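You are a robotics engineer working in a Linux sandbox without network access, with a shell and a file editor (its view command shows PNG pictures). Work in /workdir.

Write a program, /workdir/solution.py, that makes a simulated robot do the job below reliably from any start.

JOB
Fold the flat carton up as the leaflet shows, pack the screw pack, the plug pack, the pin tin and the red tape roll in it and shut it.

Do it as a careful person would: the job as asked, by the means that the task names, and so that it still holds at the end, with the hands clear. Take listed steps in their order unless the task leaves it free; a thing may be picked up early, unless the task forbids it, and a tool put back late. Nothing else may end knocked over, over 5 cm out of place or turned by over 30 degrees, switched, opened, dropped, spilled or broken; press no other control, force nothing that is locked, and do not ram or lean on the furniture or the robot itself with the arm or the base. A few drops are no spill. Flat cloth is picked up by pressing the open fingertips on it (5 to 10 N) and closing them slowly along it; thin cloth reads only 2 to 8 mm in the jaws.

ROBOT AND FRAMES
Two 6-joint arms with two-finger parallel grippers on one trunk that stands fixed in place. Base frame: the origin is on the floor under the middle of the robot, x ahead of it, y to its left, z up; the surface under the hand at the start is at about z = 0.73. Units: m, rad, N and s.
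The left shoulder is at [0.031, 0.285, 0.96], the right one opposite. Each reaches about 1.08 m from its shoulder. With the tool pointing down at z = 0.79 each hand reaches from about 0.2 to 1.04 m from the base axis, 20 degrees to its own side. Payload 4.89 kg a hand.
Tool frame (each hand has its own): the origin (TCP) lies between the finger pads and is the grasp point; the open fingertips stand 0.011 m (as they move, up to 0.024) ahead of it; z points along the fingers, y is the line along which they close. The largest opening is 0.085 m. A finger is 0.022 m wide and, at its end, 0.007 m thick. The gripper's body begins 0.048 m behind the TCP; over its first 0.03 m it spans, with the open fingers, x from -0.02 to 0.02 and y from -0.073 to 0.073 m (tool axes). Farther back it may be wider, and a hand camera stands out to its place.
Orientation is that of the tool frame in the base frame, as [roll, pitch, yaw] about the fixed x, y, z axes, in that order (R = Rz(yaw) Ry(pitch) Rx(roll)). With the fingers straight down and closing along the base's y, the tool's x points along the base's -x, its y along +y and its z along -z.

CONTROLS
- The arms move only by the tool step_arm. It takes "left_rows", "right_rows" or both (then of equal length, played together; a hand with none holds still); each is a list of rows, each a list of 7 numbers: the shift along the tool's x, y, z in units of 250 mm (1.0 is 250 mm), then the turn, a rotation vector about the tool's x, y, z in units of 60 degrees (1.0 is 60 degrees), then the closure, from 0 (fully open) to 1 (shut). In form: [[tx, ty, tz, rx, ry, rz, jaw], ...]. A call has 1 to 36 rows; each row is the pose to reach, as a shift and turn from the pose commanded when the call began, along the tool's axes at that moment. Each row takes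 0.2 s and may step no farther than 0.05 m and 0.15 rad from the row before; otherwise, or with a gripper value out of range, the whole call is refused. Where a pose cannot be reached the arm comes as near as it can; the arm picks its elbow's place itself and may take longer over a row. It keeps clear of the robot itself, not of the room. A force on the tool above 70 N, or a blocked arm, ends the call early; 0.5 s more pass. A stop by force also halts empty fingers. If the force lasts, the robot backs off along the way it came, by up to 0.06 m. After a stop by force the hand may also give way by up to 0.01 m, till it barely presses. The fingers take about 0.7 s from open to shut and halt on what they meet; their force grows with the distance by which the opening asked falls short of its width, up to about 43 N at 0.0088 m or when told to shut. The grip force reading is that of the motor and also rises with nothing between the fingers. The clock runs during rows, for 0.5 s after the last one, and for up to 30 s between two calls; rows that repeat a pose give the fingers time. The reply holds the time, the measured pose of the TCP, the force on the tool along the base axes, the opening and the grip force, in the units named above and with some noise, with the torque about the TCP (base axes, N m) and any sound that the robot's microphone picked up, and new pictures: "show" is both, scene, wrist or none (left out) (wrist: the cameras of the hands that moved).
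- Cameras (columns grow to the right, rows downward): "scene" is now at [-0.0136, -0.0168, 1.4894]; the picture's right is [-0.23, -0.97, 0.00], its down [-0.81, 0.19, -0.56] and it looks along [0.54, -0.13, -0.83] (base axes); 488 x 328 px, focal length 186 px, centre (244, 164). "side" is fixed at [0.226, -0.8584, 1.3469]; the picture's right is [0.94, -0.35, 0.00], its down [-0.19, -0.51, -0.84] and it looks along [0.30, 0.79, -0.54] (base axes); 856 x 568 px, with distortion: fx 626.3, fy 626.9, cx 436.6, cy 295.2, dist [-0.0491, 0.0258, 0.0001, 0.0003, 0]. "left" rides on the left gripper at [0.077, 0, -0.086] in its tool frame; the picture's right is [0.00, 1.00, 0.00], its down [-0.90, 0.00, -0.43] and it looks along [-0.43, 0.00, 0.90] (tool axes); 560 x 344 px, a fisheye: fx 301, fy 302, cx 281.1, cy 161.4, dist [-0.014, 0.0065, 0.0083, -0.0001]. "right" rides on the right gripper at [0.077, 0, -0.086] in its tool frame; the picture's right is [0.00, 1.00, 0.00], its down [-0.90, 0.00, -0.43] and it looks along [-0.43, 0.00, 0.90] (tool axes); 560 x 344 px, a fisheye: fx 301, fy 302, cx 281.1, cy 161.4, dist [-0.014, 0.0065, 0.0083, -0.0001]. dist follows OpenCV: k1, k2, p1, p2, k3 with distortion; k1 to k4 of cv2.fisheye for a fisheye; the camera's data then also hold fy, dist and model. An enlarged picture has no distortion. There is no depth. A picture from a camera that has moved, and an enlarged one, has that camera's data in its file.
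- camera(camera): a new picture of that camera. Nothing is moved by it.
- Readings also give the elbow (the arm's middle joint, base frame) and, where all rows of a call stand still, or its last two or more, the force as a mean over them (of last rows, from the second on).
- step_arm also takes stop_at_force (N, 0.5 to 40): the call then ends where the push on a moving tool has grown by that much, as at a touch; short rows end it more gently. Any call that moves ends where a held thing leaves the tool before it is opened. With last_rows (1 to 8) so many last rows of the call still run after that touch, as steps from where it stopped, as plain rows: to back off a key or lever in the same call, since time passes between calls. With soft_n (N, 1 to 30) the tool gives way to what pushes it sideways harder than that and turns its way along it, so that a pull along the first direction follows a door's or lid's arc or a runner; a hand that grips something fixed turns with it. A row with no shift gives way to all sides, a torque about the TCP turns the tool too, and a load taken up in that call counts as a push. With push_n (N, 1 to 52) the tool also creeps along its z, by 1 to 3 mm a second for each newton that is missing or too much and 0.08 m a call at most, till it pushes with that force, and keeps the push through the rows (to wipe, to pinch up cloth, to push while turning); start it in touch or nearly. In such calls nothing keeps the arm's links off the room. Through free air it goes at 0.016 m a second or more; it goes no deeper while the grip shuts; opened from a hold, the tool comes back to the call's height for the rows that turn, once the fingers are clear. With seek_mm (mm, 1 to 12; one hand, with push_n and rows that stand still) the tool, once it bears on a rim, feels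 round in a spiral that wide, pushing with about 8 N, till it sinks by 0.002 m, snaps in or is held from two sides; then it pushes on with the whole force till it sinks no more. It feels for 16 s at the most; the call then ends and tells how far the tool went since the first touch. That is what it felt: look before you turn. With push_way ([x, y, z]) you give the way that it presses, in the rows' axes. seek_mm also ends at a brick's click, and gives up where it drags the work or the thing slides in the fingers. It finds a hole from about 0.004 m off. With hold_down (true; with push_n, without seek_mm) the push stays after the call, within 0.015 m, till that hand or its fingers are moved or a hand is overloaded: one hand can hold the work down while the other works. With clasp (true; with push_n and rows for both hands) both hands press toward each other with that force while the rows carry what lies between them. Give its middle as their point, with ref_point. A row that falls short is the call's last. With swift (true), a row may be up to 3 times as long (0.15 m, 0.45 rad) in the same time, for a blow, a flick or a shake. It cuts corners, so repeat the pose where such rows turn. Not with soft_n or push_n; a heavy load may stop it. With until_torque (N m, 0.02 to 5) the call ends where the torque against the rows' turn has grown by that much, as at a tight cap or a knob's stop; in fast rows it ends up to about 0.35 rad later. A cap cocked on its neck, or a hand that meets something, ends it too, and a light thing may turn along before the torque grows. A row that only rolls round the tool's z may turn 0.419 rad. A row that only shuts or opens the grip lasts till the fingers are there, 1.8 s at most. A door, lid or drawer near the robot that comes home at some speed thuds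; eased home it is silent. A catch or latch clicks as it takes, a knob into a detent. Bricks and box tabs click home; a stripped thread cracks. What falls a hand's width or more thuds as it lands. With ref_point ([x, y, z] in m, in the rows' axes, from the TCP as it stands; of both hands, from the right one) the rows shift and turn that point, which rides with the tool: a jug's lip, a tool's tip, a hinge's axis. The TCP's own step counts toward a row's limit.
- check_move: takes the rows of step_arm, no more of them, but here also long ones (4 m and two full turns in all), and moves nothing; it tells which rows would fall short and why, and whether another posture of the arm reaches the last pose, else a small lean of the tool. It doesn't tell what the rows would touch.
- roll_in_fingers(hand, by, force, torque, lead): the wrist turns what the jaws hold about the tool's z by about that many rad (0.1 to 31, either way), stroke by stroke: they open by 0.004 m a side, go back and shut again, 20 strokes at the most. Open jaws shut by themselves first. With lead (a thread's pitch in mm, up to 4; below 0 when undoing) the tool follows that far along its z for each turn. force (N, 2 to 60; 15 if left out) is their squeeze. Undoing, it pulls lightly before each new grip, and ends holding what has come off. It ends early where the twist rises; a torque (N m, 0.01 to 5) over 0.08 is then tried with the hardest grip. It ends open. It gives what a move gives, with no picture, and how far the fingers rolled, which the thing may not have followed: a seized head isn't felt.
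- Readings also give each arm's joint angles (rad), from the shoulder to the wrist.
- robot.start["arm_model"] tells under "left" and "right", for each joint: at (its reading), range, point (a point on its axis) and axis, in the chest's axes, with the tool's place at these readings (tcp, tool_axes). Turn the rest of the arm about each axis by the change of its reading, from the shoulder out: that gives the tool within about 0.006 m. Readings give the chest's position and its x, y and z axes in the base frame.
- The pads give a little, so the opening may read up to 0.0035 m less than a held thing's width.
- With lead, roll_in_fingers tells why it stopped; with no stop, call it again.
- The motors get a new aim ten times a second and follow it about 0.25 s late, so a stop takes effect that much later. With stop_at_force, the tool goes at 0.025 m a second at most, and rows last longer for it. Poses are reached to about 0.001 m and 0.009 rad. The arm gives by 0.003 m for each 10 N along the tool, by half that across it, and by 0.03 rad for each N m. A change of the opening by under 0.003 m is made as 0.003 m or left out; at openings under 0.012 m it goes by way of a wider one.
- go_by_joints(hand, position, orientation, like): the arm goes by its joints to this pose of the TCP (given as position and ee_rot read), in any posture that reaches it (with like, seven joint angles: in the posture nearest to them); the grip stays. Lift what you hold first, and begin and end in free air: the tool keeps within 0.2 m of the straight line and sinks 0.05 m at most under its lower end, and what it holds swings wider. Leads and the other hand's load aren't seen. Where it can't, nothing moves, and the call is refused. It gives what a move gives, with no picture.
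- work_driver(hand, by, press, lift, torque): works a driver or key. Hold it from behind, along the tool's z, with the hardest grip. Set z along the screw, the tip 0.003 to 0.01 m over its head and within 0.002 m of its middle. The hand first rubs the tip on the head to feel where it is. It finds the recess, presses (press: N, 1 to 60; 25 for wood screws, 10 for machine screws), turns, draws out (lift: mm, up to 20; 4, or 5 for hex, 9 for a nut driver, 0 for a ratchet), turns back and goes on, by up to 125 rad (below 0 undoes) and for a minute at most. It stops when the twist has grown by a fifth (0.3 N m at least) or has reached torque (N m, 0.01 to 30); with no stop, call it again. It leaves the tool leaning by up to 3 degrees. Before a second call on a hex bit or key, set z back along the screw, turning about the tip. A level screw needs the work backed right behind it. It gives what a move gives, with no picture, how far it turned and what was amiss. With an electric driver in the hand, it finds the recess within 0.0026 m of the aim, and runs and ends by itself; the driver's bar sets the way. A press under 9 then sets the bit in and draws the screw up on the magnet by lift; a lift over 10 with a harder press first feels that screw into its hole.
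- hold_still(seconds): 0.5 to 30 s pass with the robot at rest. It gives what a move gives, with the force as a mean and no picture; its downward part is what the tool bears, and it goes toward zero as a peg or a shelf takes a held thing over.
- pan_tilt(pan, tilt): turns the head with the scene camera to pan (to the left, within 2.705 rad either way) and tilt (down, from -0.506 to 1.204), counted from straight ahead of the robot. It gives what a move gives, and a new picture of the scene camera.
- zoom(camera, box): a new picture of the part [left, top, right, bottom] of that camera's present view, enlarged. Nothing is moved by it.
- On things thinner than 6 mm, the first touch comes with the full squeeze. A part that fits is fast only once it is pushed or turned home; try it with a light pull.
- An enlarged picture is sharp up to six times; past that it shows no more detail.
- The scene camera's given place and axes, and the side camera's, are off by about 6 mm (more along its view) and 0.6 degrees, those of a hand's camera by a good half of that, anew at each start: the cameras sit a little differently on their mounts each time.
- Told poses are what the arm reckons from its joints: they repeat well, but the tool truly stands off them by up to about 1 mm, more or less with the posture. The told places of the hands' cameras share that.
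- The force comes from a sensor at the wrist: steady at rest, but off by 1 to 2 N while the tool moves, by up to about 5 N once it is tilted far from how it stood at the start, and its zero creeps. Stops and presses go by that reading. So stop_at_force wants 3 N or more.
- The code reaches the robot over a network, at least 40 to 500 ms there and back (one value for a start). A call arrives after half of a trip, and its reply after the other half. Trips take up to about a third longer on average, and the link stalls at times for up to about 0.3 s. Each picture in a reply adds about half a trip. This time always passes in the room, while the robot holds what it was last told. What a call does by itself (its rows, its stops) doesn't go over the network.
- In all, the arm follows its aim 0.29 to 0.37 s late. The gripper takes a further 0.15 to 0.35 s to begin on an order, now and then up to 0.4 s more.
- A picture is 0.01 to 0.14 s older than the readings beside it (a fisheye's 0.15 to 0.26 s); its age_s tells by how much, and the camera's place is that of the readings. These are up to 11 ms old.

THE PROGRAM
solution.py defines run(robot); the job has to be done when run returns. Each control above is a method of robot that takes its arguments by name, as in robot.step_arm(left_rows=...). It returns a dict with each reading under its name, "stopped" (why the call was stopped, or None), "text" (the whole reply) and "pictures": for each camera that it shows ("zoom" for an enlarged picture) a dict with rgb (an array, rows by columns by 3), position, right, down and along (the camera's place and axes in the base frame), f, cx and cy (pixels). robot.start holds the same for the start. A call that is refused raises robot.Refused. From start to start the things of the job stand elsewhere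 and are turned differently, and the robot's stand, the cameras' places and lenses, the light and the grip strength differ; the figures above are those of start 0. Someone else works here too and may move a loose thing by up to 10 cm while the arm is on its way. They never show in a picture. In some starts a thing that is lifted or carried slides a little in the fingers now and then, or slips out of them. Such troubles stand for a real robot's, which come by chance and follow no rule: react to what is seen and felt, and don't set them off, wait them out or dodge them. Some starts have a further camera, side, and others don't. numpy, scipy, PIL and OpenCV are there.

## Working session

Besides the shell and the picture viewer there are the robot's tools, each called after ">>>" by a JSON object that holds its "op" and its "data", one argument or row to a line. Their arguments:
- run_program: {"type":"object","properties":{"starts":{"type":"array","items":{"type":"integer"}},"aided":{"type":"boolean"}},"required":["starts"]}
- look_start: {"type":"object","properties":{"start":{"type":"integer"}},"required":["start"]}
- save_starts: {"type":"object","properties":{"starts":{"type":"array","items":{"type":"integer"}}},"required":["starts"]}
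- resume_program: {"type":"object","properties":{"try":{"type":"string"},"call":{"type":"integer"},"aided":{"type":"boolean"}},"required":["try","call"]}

Start 0 reads:
time: 0.0
left_position: [0.5289, 0.1831, 1.0629]
left_ee_rot: [-3.14, 0.0, -3.14]
left_force: [0.0, 0.0, 0.0]
left_ft_torque: [0.0, 0.0, 0.0]
left_finger_gap: 0.0851
left_grasp_force: 0.0
left_joint angles: [0.209, 0.056, 0.0, 1.717, 1.777, 1.569, 0.209]
left_elbow: [0.0821, 0.408, 1.384]
right_position: [0.707, -0.3748, 1.0027]
right_ee_rot: [-3.14, 0.0, -3.14]
right_force: [0.0, 0.0, 0.0]
right_ft_torque: [0.0, 0.0, 0.0]
right_finger_gap: 0.0851
right_grasp_force: 0.1
right_joint angles: [-0.138, 0.38, 0.0, 1.473, 1.855, 1.573, -0.14]
right_elbow: [0.218, -0.4349, 1.354]
chest position: [-0.0, 0.0, 0.96]
chest axes: [[1.0, 0.0004, 0.0], [-0.0004, 1.0, 0.0], [0.0, 0.0, 1.0]]
head pan, tilt: [-0.229, 0.977]
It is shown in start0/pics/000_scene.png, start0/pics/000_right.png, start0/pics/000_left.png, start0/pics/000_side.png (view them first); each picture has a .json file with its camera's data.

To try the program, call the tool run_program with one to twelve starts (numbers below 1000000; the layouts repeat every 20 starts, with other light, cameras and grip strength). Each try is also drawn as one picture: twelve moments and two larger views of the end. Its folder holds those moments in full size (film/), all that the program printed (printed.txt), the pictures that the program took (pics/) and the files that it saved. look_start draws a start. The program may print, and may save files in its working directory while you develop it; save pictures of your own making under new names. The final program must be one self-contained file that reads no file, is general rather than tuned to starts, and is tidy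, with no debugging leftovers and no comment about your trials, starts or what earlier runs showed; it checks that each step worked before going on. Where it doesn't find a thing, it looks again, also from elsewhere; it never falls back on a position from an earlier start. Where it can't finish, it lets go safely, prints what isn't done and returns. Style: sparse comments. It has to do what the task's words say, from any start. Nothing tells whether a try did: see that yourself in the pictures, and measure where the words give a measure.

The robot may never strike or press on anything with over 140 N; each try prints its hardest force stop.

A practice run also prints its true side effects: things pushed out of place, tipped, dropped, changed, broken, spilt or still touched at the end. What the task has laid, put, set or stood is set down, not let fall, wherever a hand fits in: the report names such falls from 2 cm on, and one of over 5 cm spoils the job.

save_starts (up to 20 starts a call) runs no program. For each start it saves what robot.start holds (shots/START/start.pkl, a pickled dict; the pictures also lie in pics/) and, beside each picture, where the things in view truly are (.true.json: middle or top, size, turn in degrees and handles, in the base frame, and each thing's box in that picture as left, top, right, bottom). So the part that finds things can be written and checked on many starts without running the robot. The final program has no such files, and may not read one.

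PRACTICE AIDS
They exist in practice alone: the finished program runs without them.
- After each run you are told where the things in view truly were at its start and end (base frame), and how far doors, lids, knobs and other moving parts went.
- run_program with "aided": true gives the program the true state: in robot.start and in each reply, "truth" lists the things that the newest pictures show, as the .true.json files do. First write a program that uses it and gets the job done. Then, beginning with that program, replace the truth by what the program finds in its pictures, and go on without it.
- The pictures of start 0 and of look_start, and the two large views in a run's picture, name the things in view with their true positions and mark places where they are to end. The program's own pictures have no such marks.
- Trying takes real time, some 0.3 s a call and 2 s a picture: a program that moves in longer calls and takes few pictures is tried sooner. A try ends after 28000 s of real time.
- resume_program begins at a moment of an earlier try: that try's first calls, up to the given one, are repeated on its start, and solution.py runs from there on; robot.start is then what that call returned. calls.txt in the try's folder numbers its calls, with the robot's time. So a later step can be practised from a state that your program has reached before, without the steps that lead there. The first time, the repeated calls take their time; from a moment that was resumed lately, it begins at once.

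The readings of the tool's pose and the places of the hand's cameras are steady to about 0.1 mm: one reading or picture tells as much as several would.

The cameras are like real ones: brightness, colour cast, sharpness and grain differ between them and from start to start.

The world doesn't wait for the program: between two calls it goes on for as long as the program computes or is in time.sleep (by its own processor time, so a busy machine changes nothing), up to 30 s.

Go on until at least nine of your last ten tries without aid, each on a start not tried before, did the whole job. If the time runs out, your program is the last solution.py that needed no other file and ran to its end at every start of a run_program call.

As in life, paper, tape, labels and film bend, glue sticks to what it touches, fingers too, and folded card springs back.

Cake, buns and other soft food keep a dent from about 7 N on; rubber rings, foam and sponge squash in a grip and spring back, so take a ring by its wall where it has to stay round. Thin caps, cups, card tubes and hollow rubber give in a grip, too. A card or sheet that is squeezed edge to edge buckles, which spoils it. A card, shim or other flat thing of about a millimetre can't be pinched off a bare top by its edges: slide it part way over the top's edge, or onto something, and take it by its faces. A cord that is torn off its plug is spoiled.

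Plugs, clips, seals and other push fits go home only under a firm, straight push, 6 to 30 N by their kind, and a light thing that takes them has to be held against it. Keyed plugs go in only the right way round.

```bash
cd /workdir; ls -laR . | head -50; cat start0/pics/*.json; nproc; free -g; python3 -V; pip list 2>/dev/null
```

```text
.:
total 16
drwxr-xr-x  4 agent agent 4096 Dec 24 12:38 .
drwxr-xr-x 22 root  root  4096 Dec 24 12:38 ..
drwxr-xr-x  2 agent agent 4096 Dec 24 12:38 pics
drwxr-xr-x  3 agent agent 4096 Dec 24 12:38 start0

./pics:
total 8
drwxr-xr-x 2 agent agent 4096 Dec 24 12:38 .
drwxr-xr-x 4 agent agent 4096 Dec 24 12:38 ..

./start0:
total 12
drwxr-xr-x 3 agent agent 4096 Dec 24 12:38 .
drwxr-xr-x 4 agent agent 4096 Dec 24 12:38 ..
drwxr-xr-x 2 agent agent 4096 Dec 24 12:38 pics

./start0/pics:
total 1440
drwxr-xr-x 2 agent agent   4096 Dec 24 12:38 .
drwxr-xr-x 3 agent agent   4096 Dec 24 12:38 ..
-rw-r--r-- 1 agent agent    272 Jan  1  1970 000_left.json
-rw-r--r-- 1 agent agent 287724 Jan  1  1970 000_left.png
-rw-r--r-- 1 agent agent    273 Jan  1  1970 000_right.json
-rw-r--r-- 1 agent agent 244673 Jan  1  1970 000_right.png
-rw-r--r-- 1 agent agent    198 Jan  1  1970 000_scene.json
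-rw-r--r-- 1 agent agent 234646 Jan  1  1970 000_scene.png
-rw-r--r-- 1 agent agent    276 Jan  1  1970 000_side.json
-rw-r--r-- 1 agent agent 673646 Jan  1  1970 000_side.png
{"position": [0.4518, 0.184, 1.1483], "right": [-0.0006, 1.0, -0.0017], "down": [0.9021, 0.0013, 0.4314], "along": [0.4314, -0.0013, -0.9021], "f": 301.0, "cx": 281.1, "cy": 161.4, "fy": 302.0, "dist": [-0.014, 0.0065, 0.0083, -0.0001], "model": "fisheye", "age_s": 0.234}{"position": [0.6307, -0.3757, 1.0889], "right": [-0.0003, 1.0, -0.0023], "down": [0.9027, 0.0013, 0.4305], "along": [0.4305, -0.002, -0.9027], "f": 301.0, "cx": 281.1, "cy": 161.4, "fy": 302.0, "dist": [-0.014, 0.0065, 0.0083, -0.0001], "model": "fisheye", "age_s": 0.219}{"position": [-0.0136, -0.0168, 1.4894], "right": [-0.2255, -0.9743, 0.0], "down": [-0.808, 0.187, -0.5588], "along": [0.5444, -0.126, -0.8293], "f": 186.1, "cx": 244.0, "cy": 164.0, "age_s": 0.071}{"position": [0.226, -0.8584, 1.3469], "right": [0.9359, -0.3524, 0.0], "down": [-0.1907, -0.5065, -0.8409], "along": [0.2963, 0.7869, -0.5412], "f": 626.3, "cx": 436.6, "cy": 295.2, "fy": 626.9, "dist": [-0.0491, 0.0258, 0.0001, 0.0003, 0], "model": "radial", "age_s": 0.095}2
               total        used        free      shared  buff/cache   available
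Mem:               3           0           3           0           0           3
Swap:              0           0           0
Python 3.13.15
```

View /workdir/start0/pics/000_scene.png

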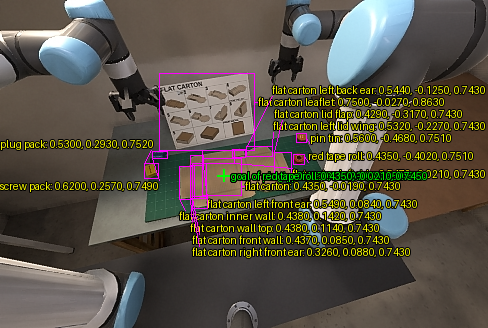

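View /workdir/start0/pics/000_side.png

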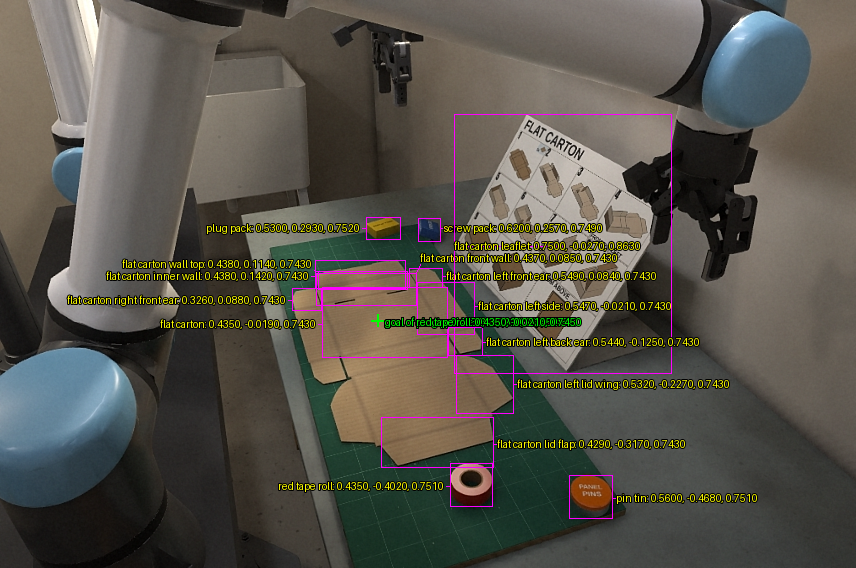

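View /workdir/start0/pics/000_left.png

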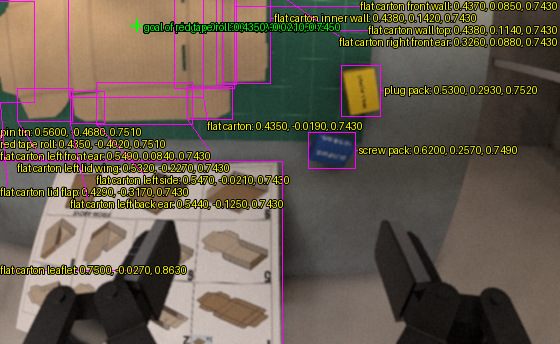

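View /workdir/start0/pics/000_right.png

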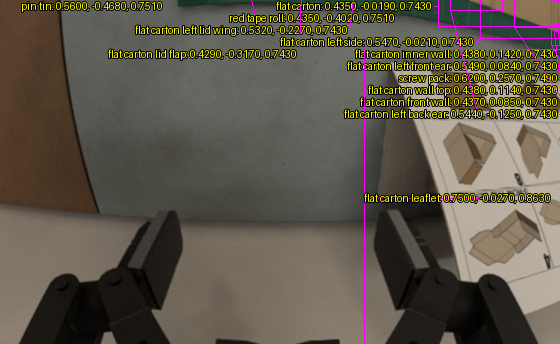

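>>> {"op": "save_starts", "data": {
  "starts": [0,1,2,3,4,5,6,7,8,9,10,11,12,13,14,15,16,17,18,19]
}}

```text
shots/0: start.pkl, pics/000_scene.true.json, pics/000_right.true.json, pics/000_left.true.json, pics/000_side.true.json
shots/1: start.pkl, pics/000_scene.true.json, pics/000_right.true.json, pics/000_left.true.json, pics/000_side.true.json
shots/2: start.pkl, pics/000_scene.true.json, pics/000_right.true.json, pics/000_left.true.json, pics/000_side.true.json
shots/3: start.pkl, pics/000_scene.true.json, pics/000_right.true.json, pics/000_left.true.json, pics/000_side.true.json
shots/4: start.pkl, pics/000_scene.true.json, pics/000_right.true.json, pics/000_left.true.json, pics/000_side.true.json
shots/5: start.pkl, pics/000_scene.true.json, pics/000_right.true.json, pics/000_left.true.json, pics/000_side.true.json
shots/6: start.pkl, pics/000_scene.true.json, pics/000_right.true.json, pics/000_left.true.json, pics/000_side.true.json
shots/7: start.pkl, pics/000_scene.true.json, pics/000_right.true.json, pics/000_left.true.json, pics/000_side.true.json
shots/8: start.pkl, pics/000_scene.true.json, pics/000_right.true.json, pics/000_left.true.json, pics/000_side.true.json
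shots/9: start.pkl, pics/000_scene.true.json, pics/000_right.true.json, pics/000_left.true.json, pics/000_side.true.json
shots/10: start.pkl, pics/000_scene.true.json, pics/000_right.true.json, pics/000_left.true.json, pics/000_side.true.json
shots/11: start.pkl, pics/000_scene.true.json, pics/000_right.true.json, pics/000_left.true.json, pics/000_side.true.json
shots/12: start.pkl, pics/000_scene.true.json, pics/000_right.true.json, pics/000_left.true.json, pics/000_side.true.json
shots/13: start.pkl, pics/000_scene.true.json, pics/000_right.true.json, pics/000_left.true.json, pics/000_side.true.json
shots/14: start.pkl, pics/000_scene.true.json, pics/000_right.true.json, pics/000_left.true.json, pics/000_side.true.json
shots/15: start.pkl, pics/000_scene.true.json, pics/000_right.true.json, pics/000_left.true.json, pics/000_side.true.json
shots/16: start.pkl, pics/000_scene.true.json, pics/000_right.true.json, pics/000_left.true.json, pics/000_side.true.json
shots/17: start.pkl, pics/000_scene.true.json, pics/000_right.true.json, pics/000_left.true.json, pics/000_side.true.json
shots/18: start.pkl, pics/000_scene.true.json, pics/000_right.true.json, pics/000_left.true.json, pics/000_side.true.json
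shots/19: start.pkl, pics/000_scene.true.json, pics/000_right.true.json, pics/000_left.true.json, pics/000_side.true.json
```

```bash
cd /workdir; cat > solution.py <<'EOF'
import numpy as np
def run(robot):
    print(robot.start.keys())
    print(robot.start['text'])
    print(robot.start['arm_model'])
    r = robot.zoom(camera='scene', box=[155,68,260,152])
    print(r['text'])
    r = robot.zoom(camera='scene', box=[155,68,210,112])
    r = robot.zoom(camera='scene', box=[205,68,260,112])
    r = robot.zoom(camera='scene', box=[155,108,210,152])
    r = robot.zoom(camera='scene', box=[205,108,260,152])
    r = robot.zoom(camera='scene', box=[135,120,315,240])
    r = robot.zoom(camera='side', box=[280,240,530,480])
    r = robot.zoom(camera='side', box=[290,240,490,370])
    r = robot.zoom(camera='side', box=[450,110,680,380])
EOF
```

```text
(no output)
```

>>> {"op": "run_program", "data": {
  "starts": [0],
  "aided": true
}}

```text
start 0: the program ran to its end; ended at 2 s after 9 calls; force stops 0; side effects: none; picture: runs/002_start0/film.png
truly, at the start (base frame, m): flat carton middle [0.435, -0.019, 0.743], turned 179.0 degrees; screw pack middle [0.62, 0.257, 0.749], turned -106.0 degrees; flat carton inside top [0.435, -0.021, 0.745], turned 179.0 degrees; plug pack middle [0.53, 0.293, 0.752], turned -166.0 degrees; pin tin middle [0.56, -0.468, 0.751], turned -23.0 degrees; red tape roll middle [0.435, -0.402, 0.751], turned -80.0 degrees; flat carton inner wall middle [0.438, 0.142, 0.743], turned to 0.0 degrees (shut 90.0, open 0.0); flat carton left front ear middle [0.549, 0.084, 0.743], turned to -0.0 degrees (shut 90.0, open 0.0); flat carton wall top middle [0.438, 0.114, 0.743], turned to 0.0 degrees (shut 90.0,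 open 0.0); flat carton left lid wing middle [0.532, -0.227, 0.743], turned to 0.0 degrees (shut 90.0, open 0.0); flat carton front wall middle [0.437, 0.085, 0.743], turned to -0.0 degrees (shut 90.0, open 0.0); flat carton left side middle [0.547, -0.021, 0.743], turned to 0.0 degrees (shut 90.0, open 0.0); flat carton lid flap middle [0.429, -0.317, 0.743], turned to 0.0 degrees (shut 90.0, open 0.0); flat carton leaflet middle [0.75, -0.027, 0.863], turned -88.0 degrees; flat carton right front ear middle [0.326, 0.088, 0.743], turned to -0.0 degrees (shut 90.0, open 0.0); flat carton left back ear middle [0.544, -0.125, 0.743], turned to 0.0 degrees (shut 90.0, open 0.0)
truly, at the end (base frame, m): flat carton middle [0.435, -0.019, 0.743], turned 179.0 degrees; screw pack middle [0.62, 0.257, 0.749], turned -106.0 degrees; flat carton inside top [0.435, -0.021, 0.745], turned 179.0 degrees; plug pack middle [0.53, 0.293, 0.752], turned -166.0 degrees; pin tin middle [0.56, -0.468, 0.751], turned -23.0 degrees; red tape roll middle [0.435, -0.402, 0.751], turned -80.0 degrees; flat carton inner wall middle [0.438, 0.142, 0.743], turned to 0.0 degrees (shut 90.0, open 0.0); flat carton left front ear middle [0.549, 0.084, 0.743], turned to -0.0 degrees (shut 90.0, open 0.0); flat carton wall top middle [0.438, 0.114, 0.743], turned to 0.0 degrees (shut 90.0, open 0.0); flat carton left lid wing middle [0.532, -0.227, 0.743], turned to 0.0 degrees (shut 90.0, open 0.0); flat carton front wall middle [0.437, 0.085, 0.743], turned to -0.0 degrees (shut 90.0, open 0.0); flat carton left side middle [0.547, -0.021, 0.743], turned to 0.0 degrees (shut 90.0, open 0.0); flat carton lid flap middle [0.429, -0.317, 0.743], turned to 0.0 degrees (shut 90.0, open 0.0); flat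 carton leaflet middle [0.75, -0.027, 0.863], turned -88.0 degrees; flat carton right front ear middle [0.326, 0.088, 0.743], turned to -0.0 degrees (shut 90.0, open 0.0); flat carton left back ear middle [0.544, -0.125, 0.743], turned to 0.0 degrees (shut 90.0, open 0.0)
truly, parts that move: flat carton inner wall turns from 90 (shut) to 0 (open) degrees: 0 at the start, 0 to 0 on the way, 0 at the end; flat carton left front ear turns from 90 (shut) to 0 (open) degrees: -0 at the start, -0 to -0 on the way, -0 at the end; flat carton wall top turns from 90 (shut) to 0 (open) degrees: 0 at the start, 0 to 0 on the way, 0 at the end; flat carton left lid wing turns from 90 (shut) to 0 (open) degrees: 0 at the start, 0 to 0 on the way, 0 at the end; flat carton front wall turns from 90 (shut) to 0 (open) degrees: -0 at the start, -0 to -0 on the way, -0 at the end; flat carton left side turns from 90 (shut) to 0 (open) degrees: 0 at the start, 0 to 0 on the way, 0 at the end; flat carton lid flap turns from 90 (shut) to 0 (open) degrees: 0 at the start, 0 to 0 on the way, 0 at the end; flat carton right front ear turns from 90 (shut) to 0 (open) degrees: -0 at the start, -0 to -0 on the way, -0 at the end
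ion', 'right_ee_rot', 'right_force', 'right_ft_torque', 'right_finger_gap', 'right_grasp_force', 'right_joint angles', 'right_elbow', 'chest position', 'chest axes', 'head pan, tilt', 'truth', 'pictures', 'arm_model'])
time: 0.0
left_position: [0.5289, 0.1831, 1.0629]
left_ee_rot: [-3.14, 0.0, -3.14]
left_force: [0.0, 0.0, 0.0]
left_ft_torque: [0.0, 0.0, 0.0]
left_finger_gap: 0.0851
left_grasp_force: 0.0
left_joint angles: [0.209, 0.056, 0.0, 1.717, 1.777, 1.569, 0.209]
left_elbow: [0.0821, 0.408, 1.384]
right_position: [0.707, -0.3748, 1.0027]
right_ee_rot: [-3.14, 0.0, -3.14]
right_force: [0.0, 0.0, 0.0]
right_ft_torque: [0.0, 0.0, 0.0]
right_finger_gap: 0.0851
right_grasp_force: 0.1
right_joint angles: [-0.138, 0.38, 0.0, 1.473, 1.855, 1.573, -0.14]
right_elbow: [0.218, -0.4349, 1.354]
chest position: [-0.0, 0.0, 0.96]
chest axes: [[1.0, 0.0004, 0.0], [-0.0004, 1.0, 0.0], [0.0, 0.0, 1.0]]
head pan, tilt: [-0.229, 0.977]
{'left': {'at': [0.20926, 0.05672, 0.0, 1.71828, 1.77587, 1.56923, 0.20979], 'range': [[-2.96706, 2.96706], [-1.65806, 1.95477], [0.0, 0.0], [0.03491, 2.86234], [-1.15192, 4.76475], [-2.96706, 2.96706], [-3.05433, 3.05433]], 'point': [[0.06, 0.42, 0.0], [0.0313, 0.285, 0.0], [0.0313, 0.285, 0.0], [0.0821, 0.4082, 0.4243], [0.4576, 0.3284, 0.3449], [0.4312, 0.2042, 0.3449], [0.5291, 0.1832, 0.245]], 'axis': [[0.0, 0.0, -1.0], [0.2077, 0.9782, 0.0], [0.0, 0.0, 0.0], [0.2077, 0.9782, 0.0], [-0.2077, -0.9782, 0.0], [0.9782, -0.2077, 0.001], [-0.0007, 0.0017, 1.0]], 'slides': [False, False, False, False, False, False, False], 'tcp': [0.5292, 0.183, 0.1029], 'tool_axes': [[-1.0, -0.0006, -0.0007], [-0.0006, 1.0, -0.0017], [0.0007, -0.0017, -1.0]]}, 'right': {'at': [-0.1384, 0.38118, 0.0, 1.47358, 1.85511, 1.57307, -0.1391], 'range': [[-2.96706, 2.96706], [-1.65806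, 1.95477], [0.0, 0.0], [0.03491, 2.86234], [-1.15192, 4.76475], [-2.96706, 2.96706], [-3.05433, 3.05433]], 'point': [[0.06, -0.42, 0.0], [0.079, -0.2833, 0.0], [0.079, -0.2833, 0.0], [0.2176, -0.4349, 0.3945], [0.5903, -0.4868, 0.2846], [0.6078, -0.361, 0.2846], [0.7068, -0.375, 0.1846]], 'axis': [[0.0, 0.0, 1.0], [0.1379, 0.9904, 0.0], [0.0, 0.0, 0.0], [0.1379, 0.9904, 0.0], [-0.1379, -0.9904, 0.0], [-0.9904, 0.1379, -0.0001], [-0.0002, -0.0023, -1.0]], 'slides': [False, False, False, False, False, False, False], 'tcp': [0.7068, -0.3753, 0.0426], 'tool_axes': [[-1.0, -0.0007, 0.0002], [-0.0007, 1.0, -0.0023], [-0.0002, -0.0023, -1.0]]}}
3.90 times; it has an f, cx and cy of its own
```

```bash
cd /workdir; ls -R runs | head -60; ls -R shots/0; cat shots/0/pics/000_side.true.json; echo; cat shots/0/pics/000_scene.true.json; for i in $(seq 0 19); do echo $i $(ls shots/$i/pics | grep png); done
```

```text
runs:
002_start0

runs/002_start0:
calls.txt
film
film.png
pics
printed.txt
solution.py

runs/002_start0/film:
00_0s.png
01_0s.png
02_0s.png
03_0s.png
04_0s.png
05_0s.png
06_2s.png
07_2s.png
08_2s.png
09_2s.png
10_2s.png
11_2s.png

runs/002_start0/pics:
000_left.json
000_left.png
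000_right.json
000_right.png
000_scene.json
000_scene.png
000_side.json
000_side.png
001_zoom.json
001_zoom.png
002_zoom.json
002_zoom.png
003_zoom.json
003_zoom.png
004_zoom.json
004_zoom.png
005_zoom.json
005_zoom.png
006_zoom.json
006_zoom.png
007_zoom.json
007_zoom.png
008_zoom.json
008_zoom.png
009_zoom.json
009_zoom.png
shots/0:
pics
start.pkl

shots/0/pics:
000_left.json
000_left.png
000_left.true.json
000_right.json
000_right.png
000_right.true.json
000_scene.json
000_scene.png
000_scene.true.json
000_side.json
000_side.png
000_side.true.json
{"time_s": 0.0, "things": [{"name": "flat carton", "centre": [0.435, -0.019, 0.743], "size": [0.173, 0.158, 0.003], "yaw": 179.0, "tilt": 0, "foot_top_z": [0.742, 0.745], "box": [322, 287, 447, 357]}, {"name": "screw pack", "centre": [0.62, 0.257, 0.749], "size": [0.056, 0.04, 0.02], "yaw": -106.0, "tilt": 22, "foot_top_z": [0.73, 0.768], "box": [418, 218, 440, 241]}, {"name": "flat carton inside", "top": [0.435, -0.021, 0.745], "size": [0.146, 0.121], "yaw": 179.0}, {"name": "plug pack", "centre": [0.53, 0.293, 0.752], "size": [0.058, 0.042, 0.02], "yaw": -166.0, "tilt": 0, "foot_top_z": [0.742, 0.762], "box": [366, 217, 400, 239]}, {"name": "pin tin", "centre": [0.56, -0.468, 0.751], "size": [0.048, 0.048, 0.019], "yaw": -23.0, "tilt": 0, "foot_top_z": [0.742, 0.761], "box": [569, 475, 612, 518]}, {"name": "red tape roll", "centre": [0.435, -0.402, 0.751], "size": [0.05, 0.05, 0.019], "yaw": -80.0, "tilt": 0, "foot_top_z": [0.742, 0.761], "box": [450, 463, 492, 506]}, {"name": "flat carton inner wall", "centre": [0.438, 0.142, 0.743], "handles": [[0.439, 0.158, 0.743]], "moves": "turns", "axis": [1.0, -0.02, 0.0], "pivot": [0.438, 0.117, 0.743], "now": 0.0, "shut_open": [90.0, 0.0], "box": [315, 260, 405, 288]}, {"name": "flat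 carton left front ear", "centre": [0.549, 0.084, 0.743], "handles": [[0.539, 0.107, 0.743]], "moves": "turns", "axis": [1.0, -0.02, 0.0], "pivot": [0.549, 0.054, 0.743], "now": -0.0, "shut_open": [90.0, 0.0], "box": [409, 268, 442, 287]}, {"name": "flat carton wall top", "centre": [0.438, 0.114, 0.743], "moves": "turns", "axis": [1.0, -0.02, 0.0], "pivot": [0.438, 0.11, 0.743], "now": 0.0, "shut_open": [90.0, 0.0], "box": [318, 271, 407, 289]}, {"name": "flat carton left lid wing", "centre": [0.532, -0.227, 0.743], "handles": [[0.546, -0.239, 0.743]], "moves": "turns", "axis": [-0.02, -1.0, 0.0], "pivot": [0.513, -0.224, 0.743], "now": 0.0, "shut_open": [90.0, 0.0], "box": [456, 355, 513, 413]}, {"name": "flat carton front wall", "centre": [0.437, 0.085, 0.743], "moves": "turns", "axis": [1.0, -0.02, 0.0], "pivot": [0.437, 0.06, 0.743], "now": -0.0, "shut_open": [90.0, 0.0], "box": [316, 273, 416, 305]}, {"name": "flat carton left side", "centre": [0.547, -0.021, 0.743], "moves": "turns", "axis": [-0.02, -1.0, 0.0], "pivot": [0.522, -0.021, 0.743], "now": 0.0, "shut_open": [90.0, 0.0], "box": [417, 282, 474, 334]}, {"name": "flat carton lid flap", "centre": [0.429, -0.317, 0.743], "handles": [[0.429, -0.33, 0.743]], "moves": "turns", "axis": [-1.0, 0.02, 0.0], "pivot": [0.429, -0.296, 0.743], "now": 0.0, "shut_open": [90.0, 0.0], "box": [381, 417, 493, 467]}, {"name": "flat carton leaflet", "centre": [0.75, -0.027, 0.863], "size": [0.42, 0.193, 0.265], "yaw": -88.0, "tilt": 0, "foot_top_z": [0.73, 0.995], "box": [454, 114, 671, 373]}, {"name": "flat carton right front ear", "centre": [0.326, 0.088, 0.743], "handles": [[0.331, 0.111, 0.743]], "moves": "turns", "axis": [1.0, -0.02, 0.0], "pivot": [0.324, 0.059, 0.743], "now": -0.0, "shut_open": [90.0, 0.0], "box": [292, 288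, 321, 310]}, {"name": "flat carton left back ear", "centre": [0.544, -0.125, 0.743], "handles": [[0.534, -0.146, 0.743]], "moves": "turns", "axis": [-1.0, 0.02, 0.0], "pivot": [0.546, -0.097, 0.743], "now": 0.0, "shut_open": [90.0, 0.0], "box": [448, 327, 482, 355]}]}
{"time_s": 0.0, "things": [{"name": "flat carton", "centre": [0.435, -0.019, 0.743], "size": [0.173, 0.158, 0.003], "yaw": 179.0, "tilt": 0, "foot_top_z": [0.742, 0.745], "box": [202, 158, 241, 195]}, {"name": "screw pack", "centre": [0.62, 0.257, 0.749], "size": [0.056, 0.04, 0.02], "yaw": -106.0, "tilt": 22, "foot_top_z": [0.73, 0.768], "box": [152, 151, 167, 158]}, {"name": "flat carton inside", "top": [0.435, -0.021, 0.745], "size": [0.146, 0.121], "yaw": 179.0}, {"name": "plug pack", "centre": [0.53, 0.293, 0.752], "size": [0.058, 0.042, 0.02], "yaw": -166.0, "tilt": 0, "foot_top_z": [0.742, 0.762], "box": [144, 163, 158, 178]}, {"name": "pin tin", "centre": [0.56, -0.468, 0.751], "size": [0.048, 0.048, 0.019], "yaw": -23.0, "tilt": 0, "foot_top_z": [0.742, 0.761], "box": [296, 133, 306, 142]}, {"name": "red tape roll", "centre": [0.435, -0.402, 0.751], "size": [0.05, 0.05, 0.019], "yaw": -80.0, "tilt": 0, "foot_top_z": [0.742, 0.761], "box": [293, 154, 304, 164]}, {"name": "flat carton inner wall", "centre": [0.438, 0.142, 0.743], "handles": [[0.439, 0.158, 0.743]], "moves": "turns", "axis": [1.0, -0.02, 0.0], "pivot": [0.438, 0.117, 0.743], "now": 0.0, "shut_open": [90.0, 0.0], "box": [179, 166, 192, 199]}, {"name": "flat carton left front ear", "centre": [0.549, 0.084, 0.743], "handles": [[0.539, 0.107, 0.743]], "moves": "turns", "axis": [1.0, -0.02, 0.0], "pivot": [0.549, 0.054, 0.743], "now": -0.0, "shut_open": [90.0, 0.0], "box": [190, 155, 203, 165]}, {"name": "flat carton wall top", "centre":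 [0.438, 0.114, 0.743], "moves": "turns", "axis": [1.0, -0.02, 0.0], "pivot": [0.438, 0.11, 0.743], "now": 0.0, "shut_open": [90.0, 0.0], "box": [190, 165, 194, 198]}, {"name": "flat carton left lid wing", "centre": [0.532, -0.227, 0.743], "handles": [[0.546, -0.239, 0.743]], "moves": "turns", "axis": [-0.02, -1.0, 0.0], "pivot": [0.513, -0.224, 0.743], "now": 0.0, "shut_open": [90.0, 0.0], "box": [246, 146, 272, 156]}, {"name": "flat carton front wall", "centre": [0.437, 0.085, 0.743], "moves": "turns", "axis": [1.0, -0.02, 0.0], "pivot": [0.437, 0.06, 0.743], "now": -0.0, "shut_open": [90.0, 0.0], "box": [192, 163, 206, 198]}, {"name": "flat carton left side", "centre": [0.547, -0.021, 0.743], "moves": "turns", "axis": [-0.02, -1.0, 0.0], "pivot": [0.522, -0.021, 0.743], "now": 0.0, "shut_open": [90.0, 0.0], "box": [202, 150, 234, 163]}, {"name": "flat carton lid flap", "centre": [0.429, -0.317, 0.743], "handles": [[0.429, -0.33, 0.743]], "moves": "turns", "axis": [-1.0, 0.02, 0.0], "pivot": [0.429, -0.296, 0.743], "now": 0.0, "shut_open": [90.0, 0.0], "box": [274, 152, 291, 178]}, {"name": "flat carton leaflet", "centre": [0.75, -0.027, 0.863], "size": [0.42, 0.193, 0.265], "yaw": -88.0, "tilt": 0, "foot_top_z": [0.73, 0.995], "box": [159, 73, 254, 150]}, {"name": "flat carton right front ear", "centre": [0.326, 0.088, 0.743], "handles": [[0.331, 0.111, 0.743]], "moves": "turns", "axis": [1.0, -0.02, 0.0], "pivot": [0.324, 0.059, 0.743], "now": -0.0, "shut_open": [90.0, 0.0], "box": [192, 196, 207, 208]}, {"name": "flat carton left back ear", "centre": [0.544, -0.125, 0.743], "handles": [[0.534, -0.146, 0.743]], "moves": "turns", "axis": [-1.0, 0.02, 0.0], "pivot": [0.546, -0.097, 0.743], "now": 0.0, "shut_open": [90.0, 0.0], "box": [232, 149, 245, 157]}]}0 000_left.png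 000_right.png 000_scene.png 000_side.png
1 000_left.png 000_right.png 000_scene.png 000_side.png
2 000_left.png 000_right.png 000_scene.png 000_side.png
3 000_left.png 000_right.png 000_scene.png 000_side.png
4 000_left.png 000_right.png 000_scene.png 000_side.png
5 000_left.png 000_right.png 000_scene.png 000_side.png
6 000_left.png 000_right.png 000_scene.png 000_side.png
7 000_left.png 000_right.png 000_scene.png 000_side.png
8 000_left.png 000_right.png 000_scene.png 000_side.png
9 000_left.png 000_right.png 000_scene.png 000_side.png
10 000_left.png 000_right.png 000_scene.png 000_side.png
11 000_left.png 000_right.png 000_scene.png 000_side.png
12 000_left.png 000_right.png 000_scene.png 000_side.png
13 000_left.png 000_right.png 000_scene.png 000_side.png
14 000_left.png 000_right.png 000_scene.png 000_side.png
15 000_left.png 000_right.png 000_scene.png 000_side.png
16 000_left.png 000_right.png 000_scene.png 000_side.png
17 000_left.png 000_right.png 000_scene.png 000_side.png
18 000_left.png 000_right.png 000_scene.png 000_side.png
19 000_left.png 000_right.png 000_scene.png 000_side.png
```

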